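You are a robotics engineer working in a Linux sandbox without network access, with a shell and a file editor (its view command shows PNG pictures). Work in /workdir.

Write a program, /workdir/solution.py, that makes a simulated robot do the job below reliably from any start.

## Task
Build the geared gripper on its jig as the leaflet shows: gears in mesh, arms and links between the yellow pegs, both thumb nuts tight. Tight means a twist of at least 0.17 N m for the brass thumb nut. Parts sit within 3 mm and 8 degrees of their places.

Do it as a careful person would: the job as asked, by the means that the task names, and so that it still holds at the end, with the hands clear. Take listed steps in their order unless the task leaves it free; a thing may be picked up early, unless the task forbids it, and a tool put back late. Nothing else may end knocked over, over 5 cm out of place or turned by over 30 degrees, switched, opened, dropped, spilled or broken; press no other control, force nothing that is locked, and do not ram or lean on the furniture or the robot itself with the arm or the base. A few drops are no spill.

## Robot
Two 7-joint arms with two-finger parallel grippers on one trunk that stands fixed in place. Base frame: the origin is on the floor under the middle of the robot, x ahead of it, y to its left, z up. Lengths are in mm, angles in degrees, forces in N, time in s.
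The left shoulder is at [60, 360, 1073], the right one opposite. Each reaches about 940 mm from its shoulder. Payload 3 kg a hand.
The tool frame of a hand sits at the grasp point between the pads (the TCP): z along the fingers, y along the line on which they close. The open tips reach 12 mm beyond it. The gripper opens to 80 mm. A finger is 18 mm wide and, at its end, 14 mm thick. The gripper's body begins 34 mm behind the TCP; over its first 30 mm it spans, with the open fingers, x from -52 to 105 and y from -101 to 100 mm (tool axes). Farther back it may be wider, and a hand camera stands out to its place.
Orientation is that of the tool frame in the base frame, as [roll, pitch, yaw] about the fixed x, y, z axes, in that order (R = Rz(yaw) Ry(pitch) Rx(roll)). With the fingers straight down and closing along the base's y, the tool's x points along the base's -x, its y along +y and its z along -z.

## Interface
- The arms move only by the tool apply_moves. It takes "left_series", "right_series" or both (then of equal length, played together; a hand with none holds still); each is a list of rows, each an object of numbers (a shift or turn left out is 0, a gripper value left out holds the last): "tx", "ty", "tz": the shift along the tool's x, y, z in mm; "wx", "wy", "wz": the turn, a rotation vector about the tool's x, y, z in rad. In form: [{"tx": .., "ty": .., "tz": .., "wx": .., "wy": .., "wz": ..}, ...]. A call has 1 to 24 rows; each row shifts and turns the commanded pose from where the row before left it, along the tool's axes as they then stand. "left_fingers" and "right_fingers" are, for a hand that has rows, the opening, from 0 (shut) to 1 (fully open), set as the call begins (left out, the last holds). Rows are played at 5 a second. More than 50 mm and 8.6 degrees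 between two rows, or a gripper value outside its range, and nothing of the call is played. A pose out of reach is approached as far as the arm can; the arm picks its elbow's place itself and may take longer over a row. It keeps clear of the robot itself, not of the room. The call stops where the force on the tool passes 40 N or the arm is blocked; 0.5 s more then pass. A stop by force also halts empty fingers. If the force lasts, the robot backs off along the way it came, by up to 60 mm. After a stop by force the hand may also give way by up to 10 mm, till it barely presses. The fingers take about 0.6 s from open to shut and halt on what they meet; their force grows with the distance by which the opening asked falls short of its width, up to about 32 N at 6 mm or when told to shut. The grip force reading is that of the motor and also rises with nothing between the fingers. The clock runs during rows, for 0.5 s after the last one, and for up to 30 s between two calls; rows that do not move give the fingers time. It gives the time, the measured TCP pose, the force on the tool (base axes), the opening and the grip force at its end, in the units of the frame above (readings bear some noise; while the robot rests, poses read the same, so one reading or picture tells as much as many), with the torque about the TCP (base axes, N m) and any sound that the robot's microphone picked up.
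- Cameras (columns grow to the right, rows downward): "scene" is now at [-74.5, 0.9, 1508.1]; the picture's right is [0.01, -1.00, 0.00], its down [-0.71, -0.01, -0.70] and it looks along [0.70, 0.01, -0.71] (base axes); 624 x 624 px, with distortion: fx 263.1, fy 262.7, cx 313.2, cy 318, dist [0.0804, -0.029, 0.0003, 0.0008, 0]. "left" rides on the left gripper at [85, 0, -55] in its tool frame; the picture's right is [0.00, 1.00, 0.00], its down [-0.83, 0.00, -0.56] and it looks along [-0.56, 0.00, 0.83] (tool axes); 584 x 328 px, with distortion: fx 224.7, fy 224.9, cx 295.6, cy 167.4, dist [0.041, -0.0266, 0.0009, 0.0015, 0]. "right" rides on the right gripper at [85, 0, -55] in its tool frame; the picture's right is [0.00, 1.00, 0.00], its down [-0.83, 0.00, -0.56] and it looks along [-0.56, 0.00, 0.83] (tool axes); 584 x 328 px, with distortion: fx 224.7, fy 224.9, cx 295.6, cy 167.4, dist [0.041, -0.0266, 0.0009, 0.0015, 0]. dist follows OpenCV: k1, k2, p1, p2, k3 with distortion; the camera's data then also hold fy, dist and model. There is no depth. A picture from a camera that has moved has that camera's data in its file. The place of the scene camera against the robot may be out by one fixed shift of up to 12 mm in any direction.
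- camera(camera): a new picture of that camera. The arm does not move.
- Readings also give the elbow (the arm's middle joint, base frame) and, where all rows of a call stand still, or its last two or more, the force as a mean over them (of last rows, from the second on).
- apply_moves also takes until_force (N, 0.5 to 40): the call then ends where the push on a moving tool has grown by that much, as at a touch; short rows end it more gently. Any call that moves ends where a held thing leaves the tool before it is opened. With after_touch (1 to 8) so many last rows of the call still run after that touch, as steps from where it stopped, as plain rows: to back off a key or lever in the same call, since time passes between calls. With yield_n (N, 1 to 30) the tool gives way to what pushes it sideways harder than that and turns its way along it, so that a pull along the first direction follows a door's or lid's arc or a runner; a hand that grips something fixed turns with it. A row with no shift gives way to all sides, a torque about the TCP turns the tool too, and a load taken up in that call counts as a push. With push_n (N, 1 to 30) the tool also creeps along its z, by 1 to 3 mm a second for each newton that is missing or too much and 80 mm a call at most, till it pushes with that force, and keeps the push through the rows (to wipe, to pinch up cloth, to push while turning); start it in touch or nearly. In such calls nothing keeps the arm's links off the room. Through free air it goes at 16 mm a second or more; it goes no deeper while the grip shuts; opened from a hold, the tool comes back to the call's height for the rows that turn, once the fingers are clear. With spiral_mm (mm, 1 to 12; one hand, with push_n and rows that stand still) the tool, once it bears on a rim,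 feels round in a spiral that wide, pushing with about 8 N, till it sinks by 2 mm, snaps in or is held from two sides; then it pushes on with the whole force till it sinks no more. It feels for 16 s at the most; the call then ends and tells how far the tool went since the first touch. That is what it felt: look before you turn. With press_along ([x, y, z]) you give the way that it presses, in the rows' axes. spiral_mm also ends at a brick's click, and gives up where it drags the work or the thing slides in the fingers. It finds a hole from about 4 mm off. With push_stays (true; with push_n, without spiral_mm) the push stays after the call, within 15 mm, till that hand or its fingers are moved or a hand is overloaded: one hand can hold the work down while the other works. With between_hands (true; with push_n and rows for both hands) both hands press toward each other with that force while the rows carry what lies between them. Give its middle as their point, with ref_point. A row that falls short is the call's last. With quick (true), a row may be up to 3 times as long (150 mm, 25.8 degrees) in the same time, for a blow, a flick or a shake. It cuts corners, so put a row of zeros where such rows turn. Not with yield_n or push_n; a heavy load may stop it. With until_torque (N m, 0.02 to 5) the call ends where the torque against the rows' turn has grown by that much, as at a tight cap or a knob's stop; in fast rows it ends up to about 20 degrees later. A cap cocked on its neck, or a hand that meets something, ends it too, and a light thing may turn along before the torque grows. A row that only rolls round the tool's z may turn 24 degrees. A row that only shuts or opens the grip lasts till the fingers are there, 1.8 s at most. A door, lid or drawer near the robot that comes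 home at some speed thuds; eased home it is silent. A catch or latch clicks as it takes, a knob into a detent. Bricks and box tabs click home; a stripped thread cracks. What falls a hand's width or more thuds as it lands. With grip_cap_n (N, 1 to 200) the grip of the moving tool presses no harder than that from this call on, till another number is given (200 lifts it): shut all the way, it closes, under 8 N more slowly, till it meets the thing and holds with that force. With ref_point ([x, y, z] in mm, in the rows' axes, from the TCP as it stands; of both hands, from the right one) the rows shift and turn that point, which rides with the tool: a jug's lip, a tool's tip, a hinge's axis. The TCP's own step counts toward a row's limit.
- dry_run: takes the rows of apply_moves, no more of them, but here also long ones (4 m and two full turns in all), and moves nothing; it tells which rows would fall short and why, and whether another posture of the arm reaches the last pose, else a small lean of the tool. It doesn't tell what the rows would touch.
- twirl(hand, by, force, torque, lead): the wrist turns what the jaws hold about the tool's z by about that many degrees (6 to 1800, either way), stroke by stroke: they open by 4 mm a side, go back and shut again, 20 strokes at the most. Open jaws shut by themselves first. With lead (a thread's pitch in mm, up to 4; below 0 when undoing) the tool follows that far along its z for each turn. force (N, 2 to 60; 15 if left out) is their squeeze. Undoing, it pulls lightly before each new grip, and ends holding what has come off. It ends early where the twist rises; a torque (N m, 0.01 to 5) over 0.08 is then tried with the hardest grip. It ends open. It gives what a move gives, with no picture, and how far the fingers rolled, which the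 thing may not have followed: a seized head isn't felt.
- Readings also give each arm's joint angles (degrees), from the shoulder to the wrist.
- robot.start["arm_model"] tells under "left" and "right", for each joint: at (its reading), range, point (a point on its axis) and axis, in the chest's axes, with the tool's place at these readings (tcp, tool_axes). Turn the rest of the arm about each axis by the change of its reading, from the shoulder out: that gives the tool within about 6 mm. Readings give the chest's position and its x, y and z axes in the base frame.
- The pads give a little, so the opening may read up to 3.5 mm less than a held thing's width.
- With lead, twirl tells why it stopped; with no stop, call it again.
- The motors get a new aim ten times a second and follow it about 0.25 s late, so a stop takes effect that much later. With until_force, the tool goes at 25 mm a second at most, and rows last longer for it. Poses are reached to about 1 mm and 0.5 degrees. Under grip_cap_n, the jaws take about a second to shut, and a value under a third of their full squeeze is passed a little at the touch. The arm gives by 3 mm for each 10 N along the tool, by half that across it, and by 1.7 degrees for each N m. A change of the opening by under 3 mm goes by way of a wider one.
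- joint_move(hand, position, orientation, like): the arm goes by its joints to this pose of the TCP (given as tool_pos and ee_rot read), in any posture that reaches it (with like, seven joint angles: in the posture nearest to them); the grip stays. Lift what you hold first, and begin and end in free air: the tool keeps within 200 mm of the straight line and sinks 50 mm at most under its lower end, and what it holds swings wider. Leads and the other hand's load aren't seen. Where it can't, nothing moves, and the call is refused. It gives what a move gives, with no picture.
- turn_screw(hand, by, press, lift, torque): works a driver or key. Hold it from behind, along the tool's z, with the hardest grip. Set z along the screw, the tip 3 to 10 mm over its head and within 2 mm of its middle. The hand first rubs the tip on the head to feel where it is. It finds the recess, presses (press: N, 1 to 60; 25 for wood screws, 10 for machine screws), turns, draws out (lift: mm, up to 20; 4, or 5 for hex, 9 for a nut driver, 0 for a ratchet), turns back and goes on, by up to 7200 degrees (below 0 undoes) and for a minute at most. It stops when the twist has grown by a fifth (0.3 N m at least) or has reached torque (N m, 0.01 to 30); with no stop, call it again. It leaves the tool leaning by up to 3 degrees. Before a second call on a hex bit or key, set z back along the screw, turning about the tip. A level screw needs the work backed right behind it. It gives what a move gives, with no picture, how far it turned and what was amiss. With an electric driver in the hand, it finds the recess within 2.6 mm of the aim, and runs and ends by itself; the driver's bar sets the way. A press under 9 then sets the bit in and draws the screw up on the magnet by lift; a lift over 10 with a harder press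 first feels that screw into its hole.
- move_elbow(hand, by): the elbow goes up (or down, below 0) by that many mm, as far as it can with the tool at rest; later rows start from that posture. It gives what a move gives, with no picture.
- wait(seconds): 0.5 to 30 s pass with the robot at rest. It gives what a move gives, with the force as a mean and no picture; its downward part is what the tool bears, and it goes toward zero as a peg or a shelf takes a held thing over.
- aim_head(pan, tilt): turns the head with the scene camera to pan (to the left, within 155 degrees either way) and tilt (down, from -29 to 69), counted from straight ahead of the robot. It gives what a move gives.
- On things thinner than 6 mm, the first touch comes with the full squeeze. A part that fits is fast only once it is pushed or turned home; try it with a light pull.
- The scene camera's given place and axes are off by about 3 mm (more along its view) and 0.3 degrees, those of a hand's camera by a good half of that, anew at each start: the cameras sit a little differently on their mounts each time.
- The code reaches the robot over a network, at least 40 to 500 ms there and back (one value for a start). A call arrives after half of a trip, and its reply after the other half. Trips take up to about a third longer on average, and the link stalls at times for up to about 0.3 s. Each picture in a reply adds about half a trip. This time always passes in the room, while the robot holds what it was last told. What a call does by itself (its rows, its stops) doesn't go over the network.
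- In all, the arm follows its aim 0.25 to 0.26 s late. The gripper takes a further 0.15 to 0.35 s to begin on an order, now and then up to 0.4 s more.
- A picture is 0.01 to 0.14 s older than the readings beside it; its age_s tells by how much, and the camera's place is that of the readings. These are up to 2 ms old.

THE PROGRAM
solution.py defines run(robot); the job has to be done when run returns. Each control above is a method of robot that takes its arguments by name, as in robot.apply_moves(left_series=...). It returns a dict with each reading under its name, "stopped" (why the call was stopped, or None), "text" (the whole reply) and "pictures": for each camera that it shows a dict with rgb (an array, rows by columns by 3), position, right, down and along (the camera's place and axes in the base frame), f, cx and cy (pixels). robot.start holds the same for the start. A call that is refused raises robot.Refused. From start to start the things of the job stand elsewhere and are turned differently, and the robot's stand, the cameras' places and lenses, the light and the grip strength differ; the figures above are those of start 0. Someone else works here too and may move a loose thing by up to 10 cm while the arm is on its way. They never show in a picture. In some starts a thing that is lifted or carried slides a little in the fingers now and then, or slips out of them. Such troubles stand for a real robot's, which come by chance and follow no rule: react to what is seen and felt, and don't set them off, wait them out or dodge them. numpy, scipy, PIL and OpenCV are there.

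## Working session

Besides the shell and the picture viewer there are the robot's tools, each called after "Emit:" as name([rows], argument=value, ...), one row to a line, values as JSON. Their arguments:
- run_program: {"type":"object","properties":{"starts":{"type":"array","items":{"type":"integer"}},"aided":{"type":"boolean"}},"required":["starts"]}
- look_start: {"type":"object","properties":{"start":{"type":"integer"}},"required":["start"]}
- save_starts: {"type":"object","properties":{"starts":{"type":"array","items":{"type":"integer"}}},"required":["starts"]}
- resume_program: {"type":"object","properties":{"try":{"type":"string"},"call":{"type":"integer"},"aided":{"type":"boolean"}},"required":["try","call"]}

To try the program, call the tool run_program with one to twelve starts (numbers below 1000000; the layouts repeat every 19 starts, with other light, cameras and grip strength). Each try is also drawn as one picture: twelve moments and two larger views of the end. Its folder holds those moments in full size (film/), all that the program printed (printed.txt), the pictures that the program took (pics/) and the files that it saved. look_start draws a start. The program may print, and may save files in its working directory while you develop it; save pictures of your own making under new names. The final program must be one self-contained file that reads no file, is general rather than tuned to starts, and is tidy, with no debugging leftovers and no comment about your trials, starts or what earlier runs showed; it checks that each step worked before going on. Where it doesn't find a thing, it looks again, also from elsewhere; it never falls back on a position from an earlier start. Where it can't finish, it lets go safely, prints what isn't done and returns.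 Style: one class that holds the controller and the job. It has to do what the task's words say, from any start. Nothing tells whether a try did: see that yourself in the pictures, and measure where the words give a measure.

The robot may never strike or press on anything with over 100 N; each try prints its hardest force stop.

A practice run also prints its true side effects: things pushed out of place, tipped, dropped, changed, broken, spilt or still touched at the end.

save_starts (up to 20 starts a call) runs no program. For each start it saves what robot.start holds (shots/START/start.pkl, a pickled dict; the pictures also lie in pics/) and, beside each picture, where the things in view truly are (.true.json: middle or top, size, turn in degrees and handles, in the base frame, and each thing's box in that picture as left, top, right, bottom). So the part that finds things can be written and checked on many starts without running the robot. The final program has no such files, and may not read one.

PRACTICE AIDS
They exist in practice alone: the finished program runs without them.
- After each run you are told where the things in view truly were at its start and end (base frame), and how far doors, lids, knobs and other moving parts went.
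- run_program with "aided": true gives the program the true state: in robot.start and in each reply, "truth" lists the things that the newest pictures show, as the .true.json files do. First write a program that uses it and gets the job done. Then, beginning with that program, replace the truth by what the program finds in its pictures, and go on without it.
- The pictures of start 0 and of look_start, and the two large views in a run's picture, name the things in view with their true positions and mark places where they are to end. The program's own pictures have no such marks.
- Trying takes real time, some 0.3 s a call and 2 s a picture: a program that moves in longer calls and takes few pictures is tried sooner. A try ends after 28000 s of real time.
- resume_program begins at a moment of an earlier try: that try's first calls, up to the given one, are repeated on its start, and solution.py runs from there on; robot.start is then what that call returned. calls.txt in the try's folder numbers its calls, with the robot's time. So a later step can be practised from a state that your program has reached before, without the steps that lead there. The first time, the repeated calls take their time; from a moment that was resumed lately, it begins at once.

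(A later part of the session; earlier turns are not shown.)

View /workdir/runs/002_start4/pics/000_scene.png

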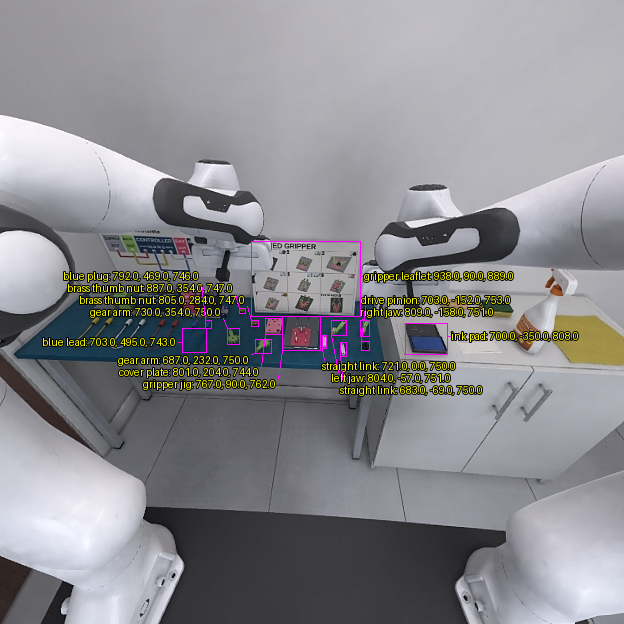

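```bash
cd /workdir; mkdir -p dev; cat > dev/base.py <<'E'
import numpy as np, pickle, time
from scipy.spatial.transform import Rotation as Rot
def Rz(a): return Rot.from_euler('z',a,degrees=True).as_matrix()
def Ry(a): return Rot.from_euler('y',a,degrees=True).as_matrix()
def Rx(a): return Rot.from_euler('x',a,degrees=True).as_matrix()
DOWN=np.diag([-1.,1,-1])
class B:
    def __init__(s,robot):
        s.r=robot; s.last=robot.start; s.cmd={}; s.shots=[]
        for h in ('left','right'): s.cmd[h]=s.pose(h)
    def pose(s,h):
        return np.array(s.last[h+'_tool_pos'],float),Rot.from_euler('xyz',s.last[h+'_ee_rot'],degrees=True).as_matrix()
    def rows(s,h,p,R,step=45,ang=8,n=None):
        p0,R0=s.cmd[h]; p=np.array(p,float)
        w=Rot.from_matrix(R0.T@R).as_rotvec()
        n=n or int(max(1,np.ceil(np.linalg.norm(p-p0)/step),np.ceil(np.degrees(np.linalg.norm(w))/ang)))
        out=[]
        for i in range(n):
            Ri=R0@Rot.from_rotvec(w*i/n).as_matrix()
            t=Ri.T@(p-p0)/n
            out.append(dict(zip(['tx','ty','tz','wx','wy','wz'],map(float,[*t,*(w/n)]))))
        return out
    def go(s,h,p,R=None,g=None,step=45,ang=8,n=None,hold=0,**kw):
        if R is None: R=s.cmd[h][1]
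        rows=s.rows(h,p,R,step,ang,n)+[{}]*hold
        if g is not None: kw[h+'_fingers']=g
        for i in range(0,len(rows),24):
            s.last=s.r.apply_moves(**{h+'_series':rows[i:i+24]},**kw)
        s.cmd[h]=(np.array(p,float),R)
        q,Q=s.pose(h)
        print(h,'go',np.round(p,1),'->',q,'err',np.round(q-p,1),np.round(np.degrees(Rot.from_matrix(Q@R.T).as_rotvec()),2),s.last['stopped'],'F',s.last[h+'_force'],'w',s.last[h+'_gripper_width'],'t',s.last['time_s'],list(s.last.get('pictures',{})))
        if s.last['stopped']: s.cmd[h]=(q,Q)
        return s.last
    def snap(s,h,tag):
        r=s.r.camera(camera=h)
        s.shots.append(dict(tag=tag,hand=h,pic=r['pictures'][h],read={k:v for k,v in r.items() if k!='pictures'},pose=s.pose(h) if h!='scene' else None))
        return r['pictures'][h]
    def save(s):
        pickle.dump(s.shots,open('shots.pkl','wb'))
    def look(s,h,target,dist,R,tag,g=None):
        al=R@np.array([-0.5622,0,0.827])
        cam=np.array(target,float)-dist*al
        s.go(h,cam-R@np.array([85,0,-55.]),R,g=g)
        return s.snap(h,tag)
E
cat dev/base.py > solution.py; cat >> solution.py <<'E'
def run(robot):
    b=B(robot)
    print(robot.start.keys())
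    R=Ry(-38)@DOWN
    b.go('right',[528,-400,1050])
    print(b.last['text']); print(b.last.keys())
    b.look('left',[888,-60,889],260,R,'leaf')
    print(b.shots[-1]['read'])
    for iz,z in enumerate([960,880,810]):
        for iy,y in enumerate([75,-60,-195] if iz!=1 else [-195,-60,75]):
            x=888+(z-889)*0.3
            if iz==2: R=Ry(-25)@DOWN
            b.look('left',[x,y,z],140,R,f'leaf{iz}{iy}')
    b.go('left',[700,-60,900],DOWN)
    b.look('left',[717,-60,755],170,Ry(34)@DOWN,'jigtop')
    b.look('left',[717,-60,755],170,DOWN,'jig')
    b.save()
E
```

```text
(no output)
```

Emit:
run_program(starts=[0], aided=true)

```text
start 0: the program ran to its end; ended at 31 s after 26 calls; force stops 0; side effects: none; picture: runs/003_start0/film.png
truly, at the start (base frame, mm): gear arm middle [641.0, 86.0, 750.0], turned 166.0 degrees; straight link middle [609.0, -183.0, 750.0], turned -20.0 degrees; left jaw middle [750.0, -207.0, 751.0], turned -81.0 degrees; gear arm middle [631.0, 201.0, 750.0], turned -16.0 degrees; straight link middle [609.0, -244.0, 750.0], turned -12.0 degrees; right jaw middle [712.0, -296.0, 751.0], turned 105.0 degrees; drive pinion middle [617.0, -294.0, 753.0], turned 19.0 degrees; cover plate middle [771.0, 66.0, 744.0], turned -88.0 degrees; brass thumb nut middle [752.0, 198.0, 747.0], turned -175.0 degrees; brass thumb nut middle [789.0, 147.0, 747.0], turned 169.0 degrees; gripper jig middle [717.0, -60.0, 762.0], turned -90.0 degrees; ink pad middle [650.0, -500.0, 808.0], turned -90.0 degrees; blue lead middle [653.0, 345.0, 743.0]; gripper leaflet middle [888.0, -60.0, 889.0], turned -90.0 degrees; blue plug middle [742.0, 319.0, 746.0], turned -90.0 degrees; blue plug middle [742.0, 371.0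, 746.0], turned -90.0 degrees
truly, at the end (base frame, mm): gear arm middle [641.0, 86.0, 750.0], turned 166.0 degrees; straight link middle [609.0, -183.0, 750.0], turned -20.0 degrees; left jaw middle [750.0, -207.0, 751.0], turned -81.0 degrees; gear arm middle [631.0, 201.0, 750.0], turned -16.0 degrees; straight link middle [609.0, -244.0, 750.0], turned -12.0 degrees; right jaw middle [712.0, -296.0, 751.0], turned 105.0 degrees; drive pinion middle [617.0, -294.0, 753.0], turned 19.0 degrees; cover plate middle [771.0, 66.0, 744.0], turned -88.0 degrees; brass thumb nut middle [752.0, 198.0, 747.0], turned -175.0 degrees; brass thumb nut middle [789.0, 147.0, 747.0], turned 169.0 degrees; gripper jig middle [717.0, -60.0, 762.0], turned -90.0 degrees; blue plug middle [742.0, 319.0, 746.0], turned -90.0 degrees; gripper leaflet middle [889.0, -60.0, 889.0], turned -90.0 degrees; blue lead middle [653.0, 345.0, 743.0]; ink pad middle [650.0, -500.0, 808.0], turned -90.0 degrees; blue plug middle [742.0, 371.0, 746.0], turned -90.0 degrees
0.0, 889.0], 'size': [420.0, 105.0, 298.0], 'yaw': -90.0, 'tilt': 0, 'foot_top_z': [740.0, 1038.0]}, {'name': 'gripper jig', 'centre': [717.0, -60.0, 762.0], 'size': [130.0, 180.0, 43.0], 'yaw': -90.0, 'tilt': 0, 'foot_top_z': [740.0, 783.0]}, {'name': 'ink pad', 'centre': [650.0, -500.0, 808.0], 'size': [110.0, 144.0, 16.0], 'yaw': -90.0, 'tilt': 0, 'foot_top_z': [800.0, 816.0]}, {'name': 'rubber stamp', 'centre': [810.0, -490.0, 839.0], 'size': [62.0, 32.0, 78.0], 'yaw': -90.0, 'tilt': 0, 'foot_top_z': [800.0, 878.0], 'handles': [[810.0, -490.0, 861.0]]}, {'name': 'test card', 'centre': [630.0, -670.0, 800.0], 'size': [127.0, 76.0, 0.0], 'yaw': -85.0, 'tilt': 0, 'foot_top_z': [800.0, 800.0]}, {'name': 'blue plug', 'centre':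 [742.0, 319.0, 746.0], 'size': [12.0, 12.0, 52.0], 'yaw': -90.0, 'tilt': 90, 'foot_top_z': [740.0, 752.0]}]}
left go [ 876.8   75.  1011.8] -> [ 876.2   75.1 1011.4] err [-0.6  0.1 -0.4] [-0.16  0.2  -0.12] None F [-0.7, 0.3, 0.8] w 80.2 t 5.7 []
left go [ 876.8  -60.  1011.8] -> [ 875.4  -31.9 1011.3] err [-1.4 28.1 -0.5] [-0.08 -0.1   0.04] None F [0.3, -0.5, 0.2] w 80.2 t 8.1 []
left go [ 876.8 -195.  1011.8] -> [ 873.9  -34.1 1011.7] err [-2.900e+00  1.609e+02 -1.000e-01] [-0.08 -0.1  -0.06] None F [0.6, 0.1, -0.5] w 80.2 t 10.0 []
left go [ 852.8 -195.   931.8] -> [850.7 -34.8 932.6] err [ -2.1 160.2   0.8] [-0.08 -0.1  -0.06] None F [0.5, 0.1, -0.6] w 80.2 t 12.2 []
left go [852.8 -60.  931.8] -> [849.9 101.1 931.3] err [ -2.9 161.1  -0.5] [-0.24 -0.2  -0.19] None F [0.4, -1.2, -0.5] w 80.2 t 14.1 []
left go [852.8  75.  931.8] -> [851.2 234.1 931.5] err [ -1.6 159.1  -0.3] [-0.08 -0.1  -0.06] None F [-0.3, 0.4, 0.7] w 80.2 t 16.9 []
left go [844.3  75.  867.7] -> [843.3 236.1 868.4] err [ -1.  161.1   0.7] [-0.09 -0.2  -0.04] None F [-0.6, 0.3, -0.1] w 80.2 t 19.4 []
left go [844.3 -60.  867.7] -> [844.  102.5 868.8] err [ -0.3 162.5   1.1] [ 0.  -0.1  0.1] None F [0.4, -0.2, -0.2] w 80.2 t 21.3 []
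left go [ 844.3 -195.   867.7] -> [842.3 -32.4 868.8] err [ -2.  162.6   1.1] [ 0.  -0.1  0.1] None F [0.3, 0.0, 0.6] w 80.2 t 23.4 []
left go [700 -60 900] -> [697.3 101.5 901.2] err [ -2.7 161.5   1.2] [-0.  -0.4 -0.4] None F [0.8, -0.2, 0.1] w 80.2 t 26.0 []
left go [756.1 -60.  831.9] -> [736.6 101.3 854. ] err [-19.5 161.3  22.1] [  0.1  -11.1    0.05] None F [1.3, -1.5, -0.2] w 80.2 t 27.8 []
left go [706.4 -60.  840.6] -> [685.1 101.4 853.7] err [-21.3 161.4  13.1] [ -0.  -11.3   0. ] None F [-0.7, -0.3, 0.6] w 80.2 t 30.4 []
```

```bash
cd /workdir; ls -R runs/003_start0 | head -60; cut -c1-1500 runs/003_start0/printed.txt | head -40; cat runs/003_start0/calls.txt | cut -c1-250
```

```text
runs/003_start0:
calls.txt
film
film.png
pics
printed.txt
shots.pkl
solution.py

runs/003_start0/film:
00_0s.png
01_0s.png
02_6s.png
03_6s.png
04_12s.png
05_12s.png
06_20s.png
07_20s.png
08_26s.png
09_26s.png
10_31s.png
11_31s.png

runs/003_start0/pics:
000_left.json
000_left.png
000_right.json
000_right.png
000_scene.json
000_scene.png
003_left.json
003_left.png
006_left.json
006_left.png
008_left.json
008_left.png
010_left.json
010_left.png
013_left.json
013_left.png
015_left.json
015_left.png
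017_left.json
017_left.png
020_left.json
020_left.png
022_left.json
022_left.png
024_left.json
024_left.png
028_left.json
028_left.png
030_left.json
030_left.png
dict_keys(['stopped', 'text', 'time_s', 'left_tool_pos', 'left_ee_rot', 'left_force', 'left_wrist_torque', 'left_gripper_width', 'left_gripper_force', 'left_joint angles', 'left_elbow', 'right_tool_pos', 'right_ee_rot', 'right_force', 'right_wrist_torque', 'right_gripper_width', 'right_gripper_force', 'right_joint angles', 'right_elbow', 'chest position', 'chest axes', 'head pan, tilt', 'truth', 'pictures', 'arm_model'])
right go [ 528 -400 1050] -> [ 526.9 -399.4 1050.1] err [-1.1  0.6  0.1] [0.2 0.  0.1] None F [0.5, 0.3, 0.3] w 80.1 t 1.3 []
time_s: 1.3
left_tool_pos: [595.4, 104.5, 981.3]
left_ee_rot: [180.0, 0.0, -180.0]
left_force: [0.3, 0.8, 0.8]
left_wrist_torque: [-0.03, 0.01, -0.02]
left_gripper_width: 80.2
left_gripper_force: 0.0
left_joint angles: [19.6, 13.3, 6.2, 115.0, -1.8, 51.7, 26.8]
left_elbow: [200.5, 298.0, 1362.5]
right_tool_pos: [526.9, -399.4, 1050.1]
right_ee_rot: [179.8, 0.0, -179.9]
right_force: [0.5, 0.3, 0.3]
right_wrist_torque: [-0.01, -0.01, 0.02]
right_gripper_width: 80.1
right_gripper_force: 0.1
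right_joint angles: [-3.3, -12.1, -1.5, 135.4, -0.2, 56.7, -4.8]
right_elbow: [72.1, -361.8, 1401.4]
right joints allow a turn about the tool's z of: [130.0, -210.0]
chest position: [-0.2, 0.2, 1073.1]
chest axes: [[1.0, 0.0, 0.0], [0.0, 1.0, -0.0002], [0.0, 0.0002, 1.0]]
head pan, tilt: [0.6, 45.3]
dict_keys(['stopped', 'text', 'time_s', 'left_tool_pos', 'left_ee_rot', 'left_force', 'left_wrist_torque', 'left_gripper_width', 'left_gripper_force', 'left_joint angles', 'left_elbow', 'right_tool_pos', 'right_ee_rot', 'right_force', 'right_wrist_torque', 'right_gripper_width', 'right_gripper_force', 'right_joint angles', 'right_elbow', "right joints allow a turn about the tool's z of", 'chest position', 'chest axes', 'head pan, tilt', 'truth', 'pictures'])
left go [741.3 -60.  977.4] -> [741.  -60.7 976.8] err [-0.3 -0.7 -0.6] [-0.16  0.1  -0.02] None F [0.4, -1.1, 0.0] w 80.2 t 3.3 []
{'stopped': None, 'text': 'taken', 'taken': '', 'truth': [{'name': 'gear arm', 'centre': [641.0, 86.0, 750.0], 'size': [74.0, 46.0, 20.0], 'yaw': 166.0, 'tilt': 0, 'foot_top_z': [740.0, 760.0]}, {'name': 'straight link', 'centre': [609.0, -183.0, 750.0], 'size': [58.0, 13.0, 20.0], 'yaw': -20.0, 'tilt': 0, 'foot_top_z': [740.0, 760.0]}, {'name': 'left jaw', 'centre': [750.0, -207.0, 751.0], 'size': [42.0, 91.0, 22.0], 'yaw': -81.0, 'tilt': 0, 'foot_top_z': [740.0, 762.0]}, {'name': 'gear arm', 'centre': [631.0, 201.0, 750.0], 'size': [74.0, 46.0, 20.0], 'yaw': -16.0, 'tilt': 0, 'foot_top_z': [740.0, 760.0]}, {'name': 'straight link', 'centre': [609.0, -244.0, 750.0], 'size': [58.0, 13.0, 20.0], 'yaw': -12.0, 'tilt': 0, 'foot_top_z': [740.0, 760.0]}, {'name': 'right jaw', 'centre': [712.0, -296.0, 751.0], 'size': [42.0, 91.0, 22.0], 'yaw': 105.0, 'tilt': 0, 'foot_top_z': [740.0, 762.0]}, {'name':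 'drive pinion', 'centre': [617.0, -294.0, 753.0], 'size': [31.0, 31.0, 26.0], 'yaw': 19.0, 'tilt': 0, 'foot_top_z': [740.0, 766.0]}, {'name': 'cover plate', 'centre': [771.0, 66.0, 744.0], 'size': [59.0, 88.0, 8.0], 'yaw': -88.0, 'tilt': 0, 'foot_top_z': [740.0, 748.0]}, {'name': 'brass thumb nut', 'centre': [752.0, 198.0, 747.0], 'size': [25.0, 25.0, 15.0], 'yaw': -175.0, 'tilt': 0, 'foot_top_z': [740.0, 755.0]}, {'name': 'brass thumb nut', 'centre': [789.0, 147.0, 747.0], 'size': [25.0, 25.0, 15.0], 'yaw': 169.0, 'tilt': 0, 'foot_top_z': [740.0, 755.0]}, {'name': 'gripper leaflet', 
left go [ 876.8   75.  1011.8] -> [ 876.2   75.1 1011.4] err [-0.6  0.1 -0.4] [-0.16  0.2  -0.12] None F [-0.7, 0.3, 0.8] w 80.2 t 5.7 []
left go [ 876.8  -60.  1011.8] -> [ 875.4  -31.9 1011.3] err [-1.4 28.1 -0.5] [-0.08 -0.1   0.04] None F [0.3, -0.5, 0.2] w 80.2 t 8.1 []
left go [ 876.8 -195.  1011.8] -> [ 873.9  -34.1 1011.7] err [-2.900e+00  1.609e+02 -1.000e-01] [-0.08 -0.1  -0.06] None F [0.6, 0.1, -0.5] w 80.2 t 10.0 []
left go [ 852.8 -195.   931.8] -> [850.7 -34.8 932.6] err [ -2.1 160.2   0.8] [-0.08 -0.1  -0.06] None F [0.5, 0.1, -0.6] w 80.2 t 12.2 []
left go [852.8 -60.  931.8] -> [849.9 101.1 931.3] err [ -2.9 161.1  -0.5] [-0.24 -0.2  -0.19] None F [0.4, -1.2, -0.5] w 80.2 t 14.1 []
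left go [852.8  75.  931.8] -> [851.2 234.1 931.5] err [ -1.6 159.1  -0.3] [-0.08 -0.1  -0.06] None F [-0.3, 0.4, 0.7] w 80.2 t 16.9 []
left go [844.3  75.  867.7] -> [843.3 236.1 868.4] err [ -1.  161.1   0.7] [-0.09 -0.2  -0.04] None F [-0.6, 0.3, -0.1] w 80.2 t 19.4 []
left go [844.3 -60.  867.7] -> [844.  102.5 868.8] err [ -0.3 162.5   1.1] [ 0.  -0.1  0.1] None F [0.4, -0.2, -0.2] w 80.2 t 21.3 []
left go [ 844.3 -195.   867.7] -> [842.3 -32.4 868.8] err [ -2.  162.6   1.1] [ 0.  -0.1  0.1] None F [0.3, 0.0, 0.6] w 80.2 t 23.4 []
left go [700 -60 900] -> [697.3 101.5 901.2] err [ -2.7 161.5   1.2] [-0.  -0.4 -0.4] None F [0.8, -0.2, 0.1] w 80.2 t 26.0 []
left go [756.1 -60.  831.9] -> [736.6 101.3 854. ] err [-19.5 161.3  22.1] [  0.1  -11.1    0.05] None F [1.3, -1.5, -0.2] w 80.2 t 27.8 []
left go [706.4 -60.  840.6] -> [685.1 101.4 853.7] err [-21.3 161.4  13.1] [ -0.  -11.3   0. ] None F [-0.7, -0.3, 0.6] w 80.2 t 30.4 []
1 1.3 s apply_moves
2 3.3 s apply_moves
3 3.7 s camera
4 5.7 s apply_moves
5 6.0 s camera
6 8.1 s apply_moves
7 8.5 s camera
8 10.0 s apply_moves
9 10.4 s camera
10 12.2 s apply_moves
11 12.5 s camera
12 14.1 s apply_moves
13 14.5 s camera
14 16.9 s apply_moves
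15 17.2 s camera
16 19.4 s apply_moves
17 19.7 s camera
18 21.3 s apply_moves
19 21.6 s camera
20 23.4 s apply_moves
21 23.8 s camera
22 26.0 s apply_moves
23 27.8 s apply_moves
24 28.2 s camera
25 30.4 s apply_moves
26 30.8 s camera
```

View /workdir/runs/003_start0/film.png

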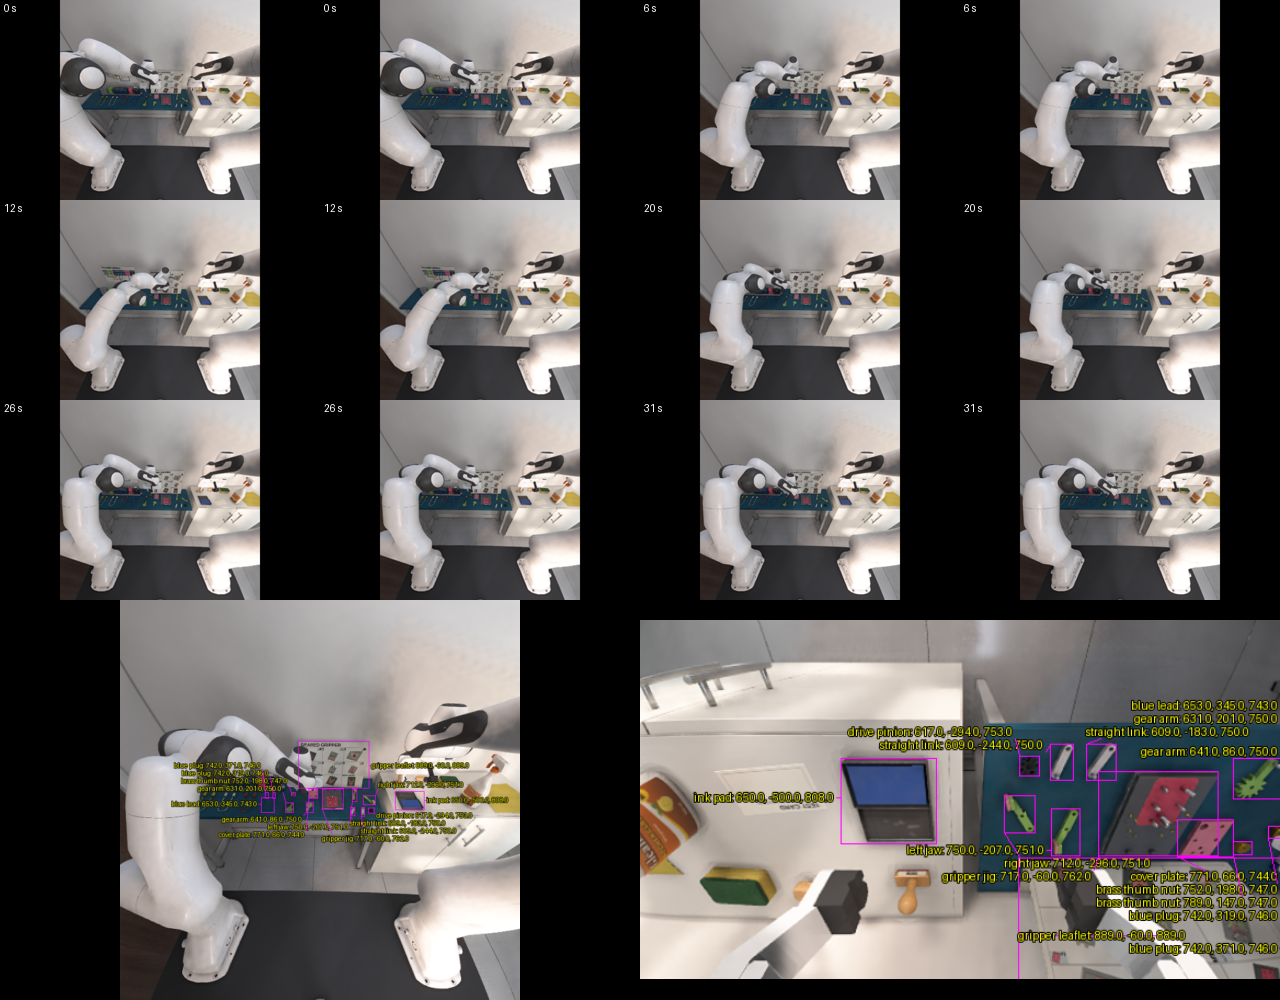

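```bash
cd /workdir; cat > dev/show.py <<'E'
import sys,pickle,cv2,numpy as np
# usage: show.py run out scale cols tags...
run,out,sc,cols=sys.argv[1],sys.argv[2],float(sys.argv[3]),int(sys.argv[4])
S=pickle.load(open(f'/workdir/runs/{run}/shots.pkl','rb'))
tags=sys.argv[5:]
if not tags: print([s['tag'] for s in S]); sel=S
else: sel=[s for t in tags for s in S if s['tag']==t]
ims=[]
for s in sel:
    im=cv2.resize(s['pic']['rgb'][::-1,::-1,::-1],None,fx=sc,fy=sc,interpolation=cv2.INTER_CUBIC)
    cv2.putText(im,s['tag'],(3,14),0,0.5,(0,255,255),1); ims.append(im)
while len(ims)%cols: ims.append(np.zeros_like(ims[0]))
cv2.imwrite(out,np.vstack([np.hstack(ims[i:i+cols]) for i in range(0,len(ims),cols)]))
E
python3 dev/show.py 003_start0 pics/a.png 2.5 1 leaf leaf00
```

```text
(no output)
```

View /workdir/pics/a.png

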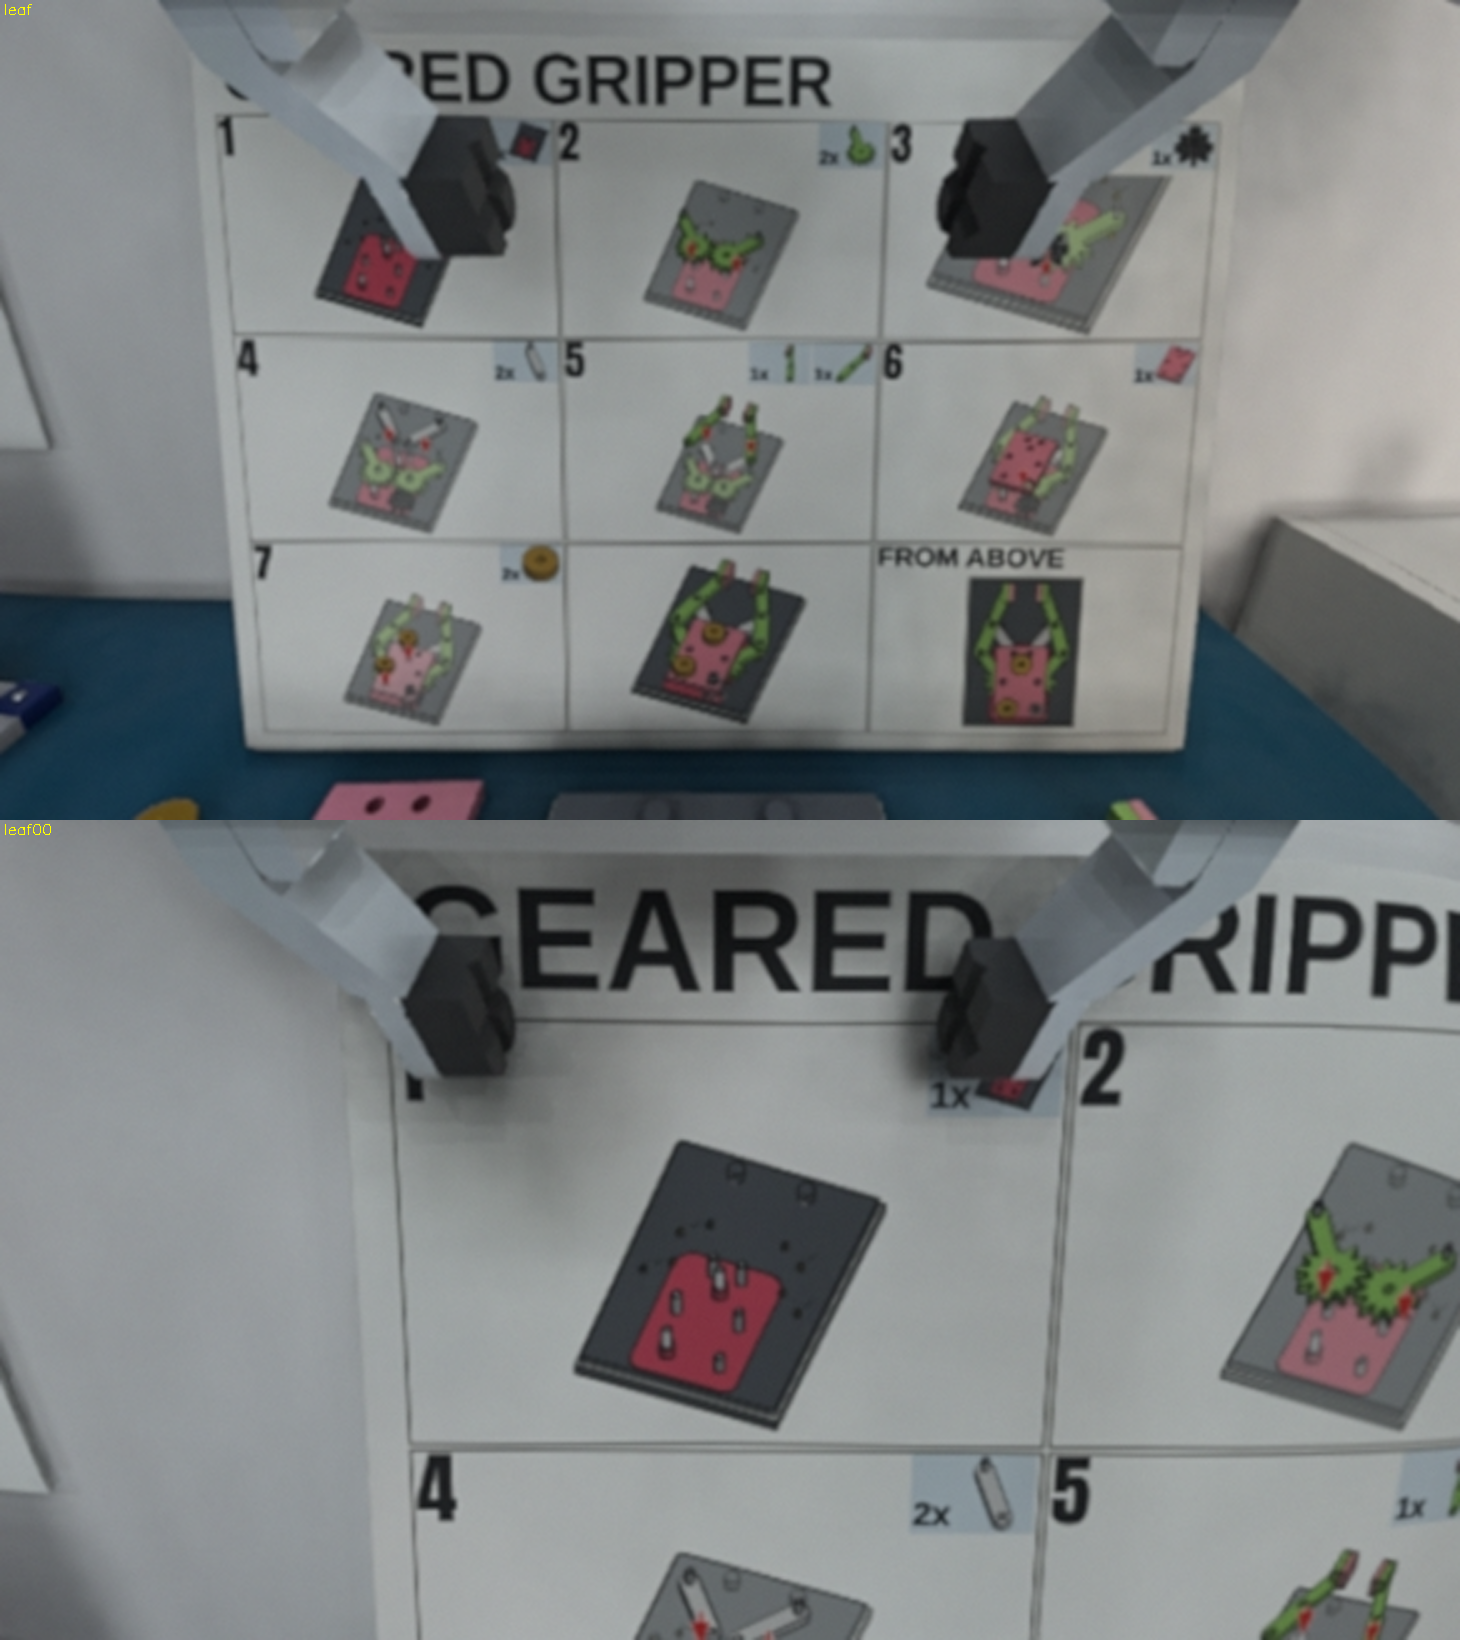

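```bash
cd /workdir; python3 dev/show.py 003_start0 pics/a.png 2.5 1 leaf01 leaf10;python3 dev/show.py 003_start0 pics/b.png 2.5 1 leaf22 jigtop
```

```text
(no output)
```

View /workdir/pics/a.png

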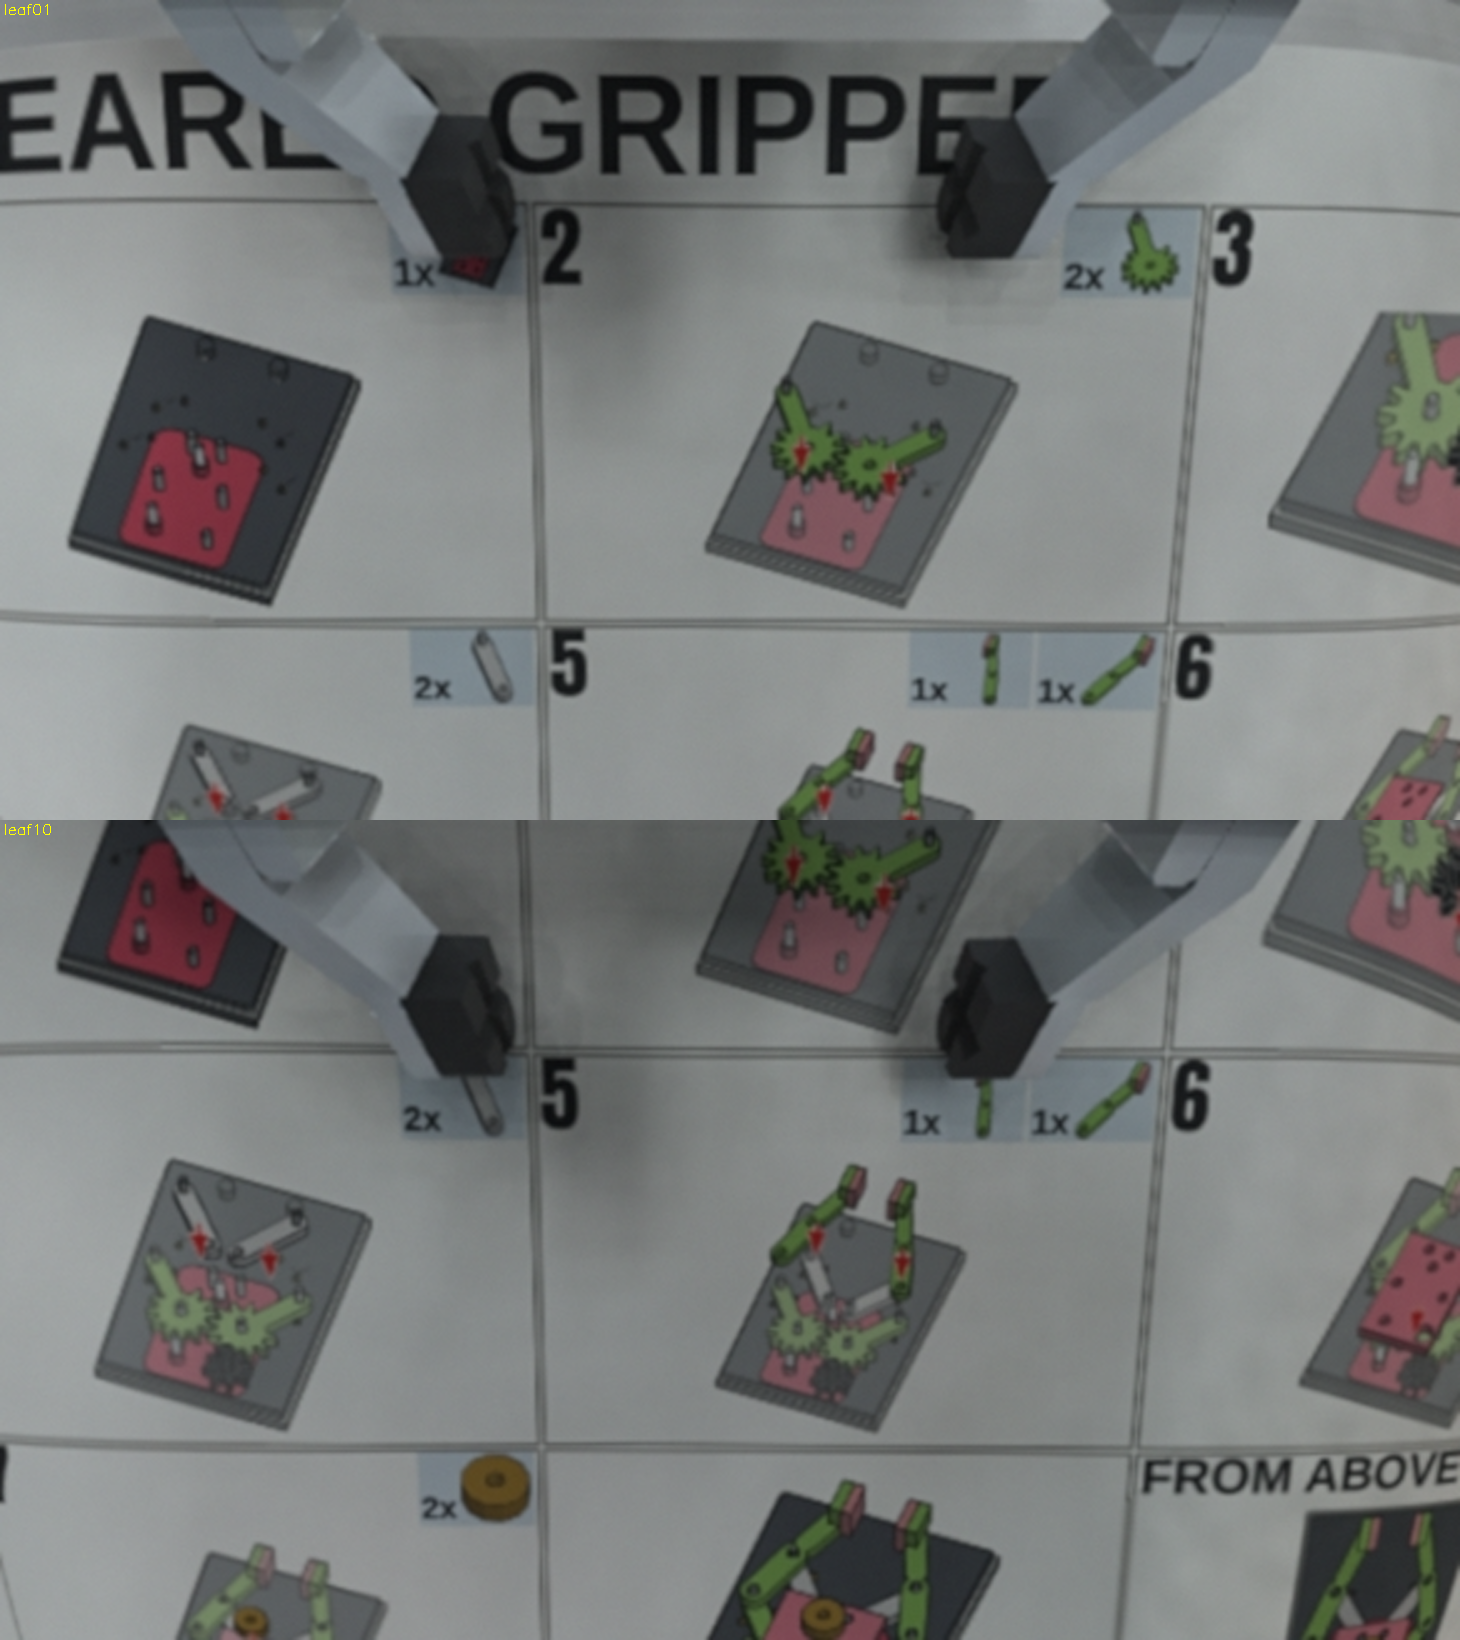

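View /workdir/pics/b.png

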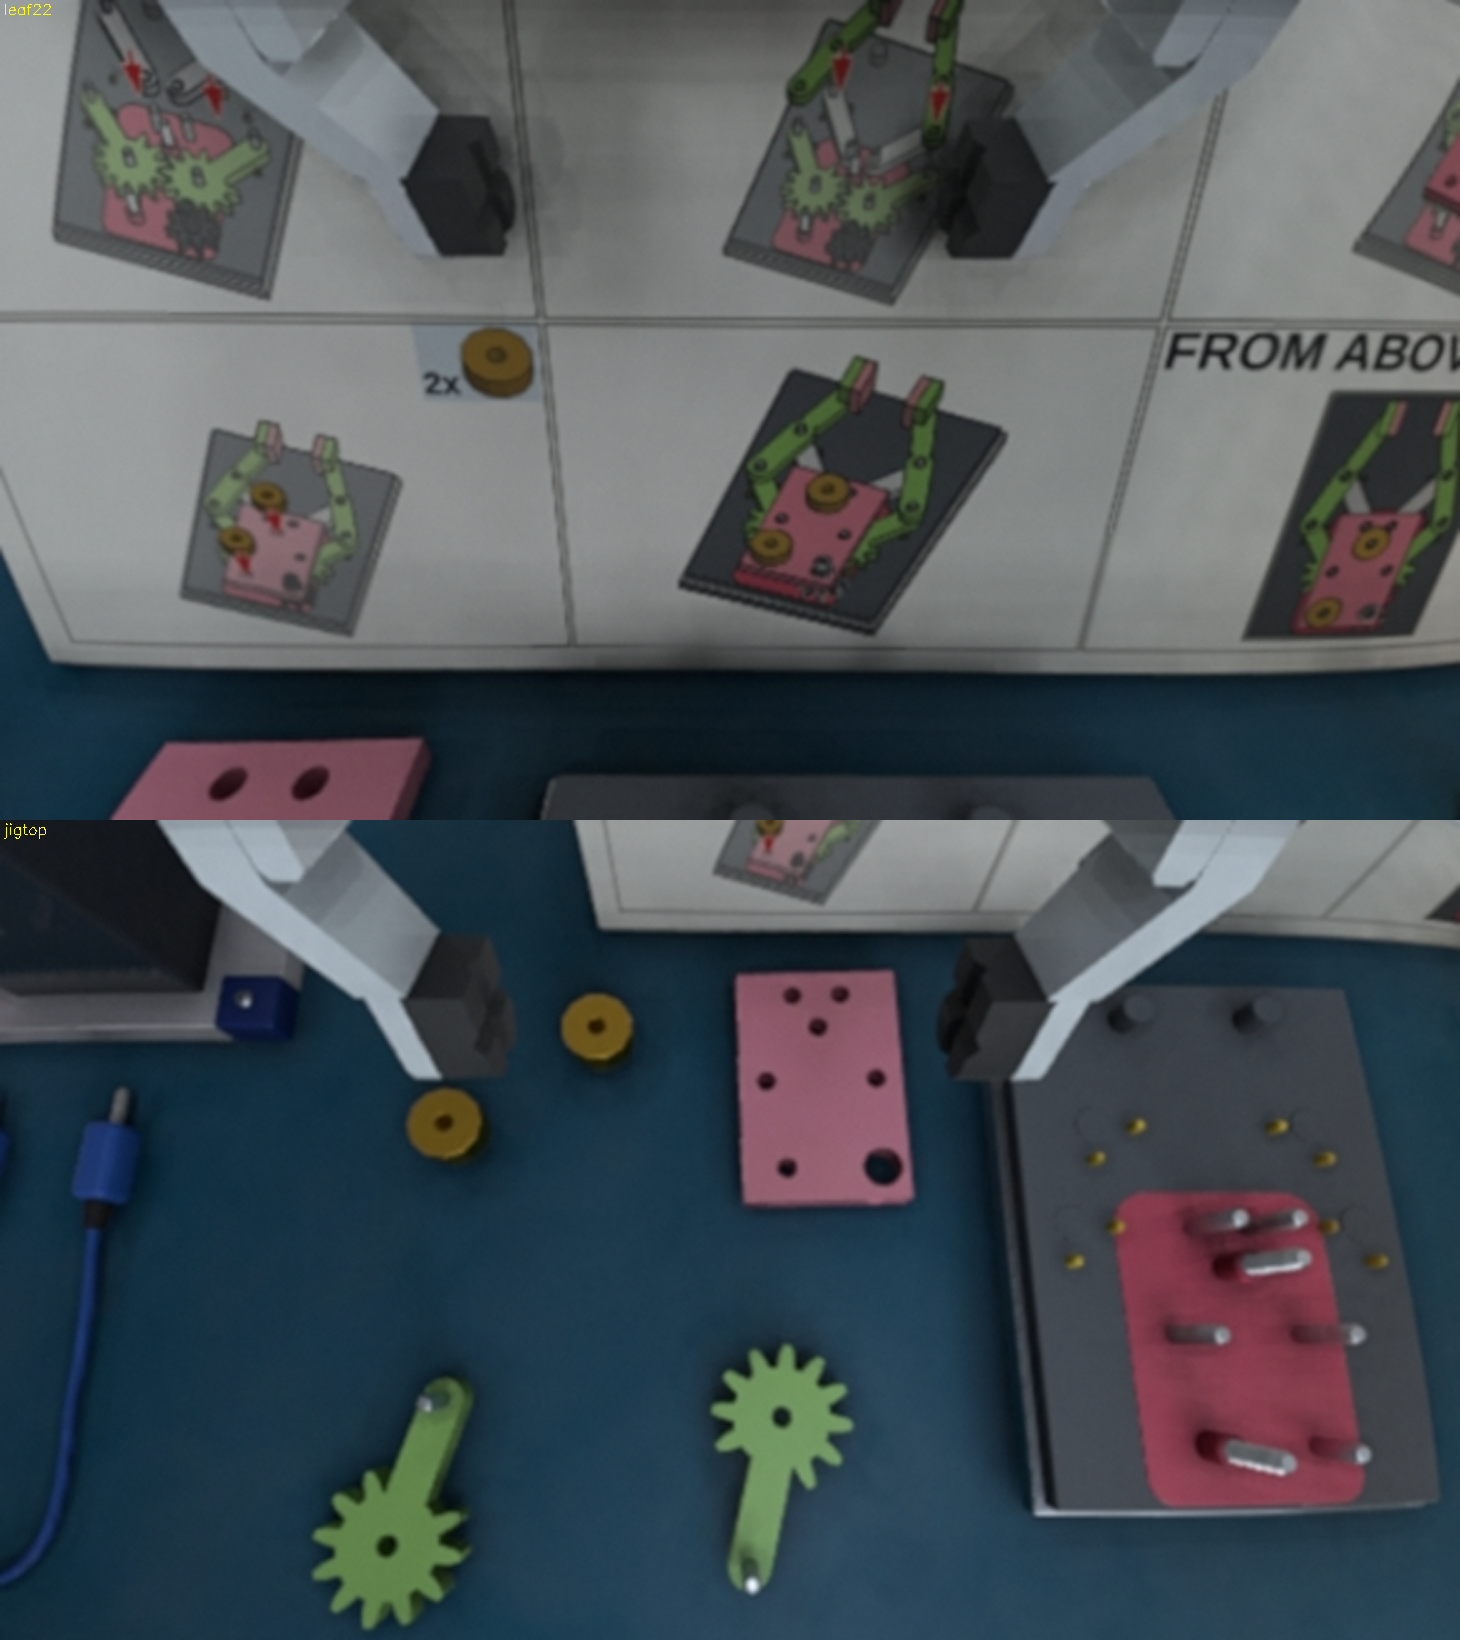

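```bash
cd /workdir; python3 - <<'E'
s=open('dev/base.py').read()
s=s.replace("""        if s.last['stopped']: s.cmd[h]=(q,Q)
""","""        if s.last['stopped'] or np.linalg.norm(q-p)>3: s.cmd[h]=(q,Q); print('   TEXT',[l for l in s.last['text'].split('\\n') if not l.startswith(('left_','right_','chest','head','time','truth'))])
""").replace(",list(s.last.get('pictures',{})))",")")
open('dev/base.py','w').write(s)
E
cat dev/base.py > solution.py; cat >> solution.py <<'E'
def run(robot):
    b=B(robot)
    T={}
    for t in robot.start['truth']: T.setdefault(t['name'],[]).append(np.array(t['centre']))
    J=T['gripper jig'][0]
    b.go('right',[500,-450,1050])
    h='left'
    b.go(h,[J[0]-30,J[1],880],DOWN)
    for i,(yaw,pit,d,off) in enumerate([(0,0,170,(0,0)),(0,0,135,(-30,0)),(0,0,135,(20,0)),(0,20,150,(-20,0)),(0,-25,150,(-20,0)),(45,10,150,(-20,0)),(-45,10,150,(-20,0)),(-90,0,150,(-30,0)),(-90,30,140,(-30,0)),(-90,-30,170,(-30,0))]):
        b.look(h,[J[0]+off[0],J[1]+off[1],765],d,Rz(yaw)@Ry(pit)@DOWN,f'jig{i}')
    b.go(h,[J[0]-60,J[1]+100,880],DOWN)
    for n in ['gear arm','cover plate','brass thumb nut']:
        for k,c in enumerate(T[n]):
            for i,(yaw,pit,d) in enumerate([(0,0,125),(0,25,125),(-20,-30,135)]):
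                if n!='gear arm' and i==1: pit=10
                b.look(h,[c[0]-(10 if n!='gear arm' else 0),c[1],748],d,Rz(yaw)@Ry(pit)@DOWN,f'{n[:3]}{k}{i}')
    b.go(h,[600,250,900],DOWN)
    p=np.array([600,250,900.])
    for d in [(0,0,0),(0,0,0),(.3,0,0),(.3,0,0),(.3,0,0),(-.3,0,0),(-.3,0,0),(-.3,0,0),(0,1,0),(0,1,0),(0,-1,0),(0,-1,0),(0,0,-10),(0,0,-10),(0,0,10),(0,0,10),(20,0,0),(-20,0,0),(20,0,0),(-20,0,0),(0,0,0)]:
        p=p+d; b.go(h,p)
    b.go(h,[550,350,950],DOWN)
    h='right'
    b.go(h,[J[0]-60,J[1]-180,920],DOWN)
    for n in ['straight link','left jaw','right jaw','drive pinion']:
        for k,c in enumerate(T[n]):
            for i,(yaw,pit,d) in enumerate([(0,0,125),(0,25,125),(20,-30,135),(70,-20,135)]):
                if n=='left jaw' and i==1: pit=10
                if 'jaw' in n and i==3: continue
                b.look(h,[c[0]-(10 if 'jaw' in n else 0),c[1],750],d,Rz(yaw)@Ry(pit)@DOWN,f'{n[:3]}{k}{i}')
    b.go(h,[J[0]-60,J[1]-180,920],DOWN)
    b.look(h,[888-25,J[1]-135,810],150,Ry(-25)@DOWN,'leafabove')
    b.look(h,[888+20,J[1]-135,960],150,Ry(-38)@DOWN,'leaf3')
    b.look(h,[888,J[1]-135,880],150,Ry(-38)@DOWN,'leaf6')
    b.go(h,[600,-200,1000],DOWN)
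    b.look(h,[550,350,1010],330,Rz(90)@Ry(-50)@DOWN,'hand0')
    b.go('left',[550,350,950],Rz(-90)@DOWN); b.snap(h,'hand1')
    b.go('left',[550,350,950],g=0,hold=5); b.snap(h,'hand2'); b.snap('left','shut')
    b.save()
E
```

```text
(no output)
```

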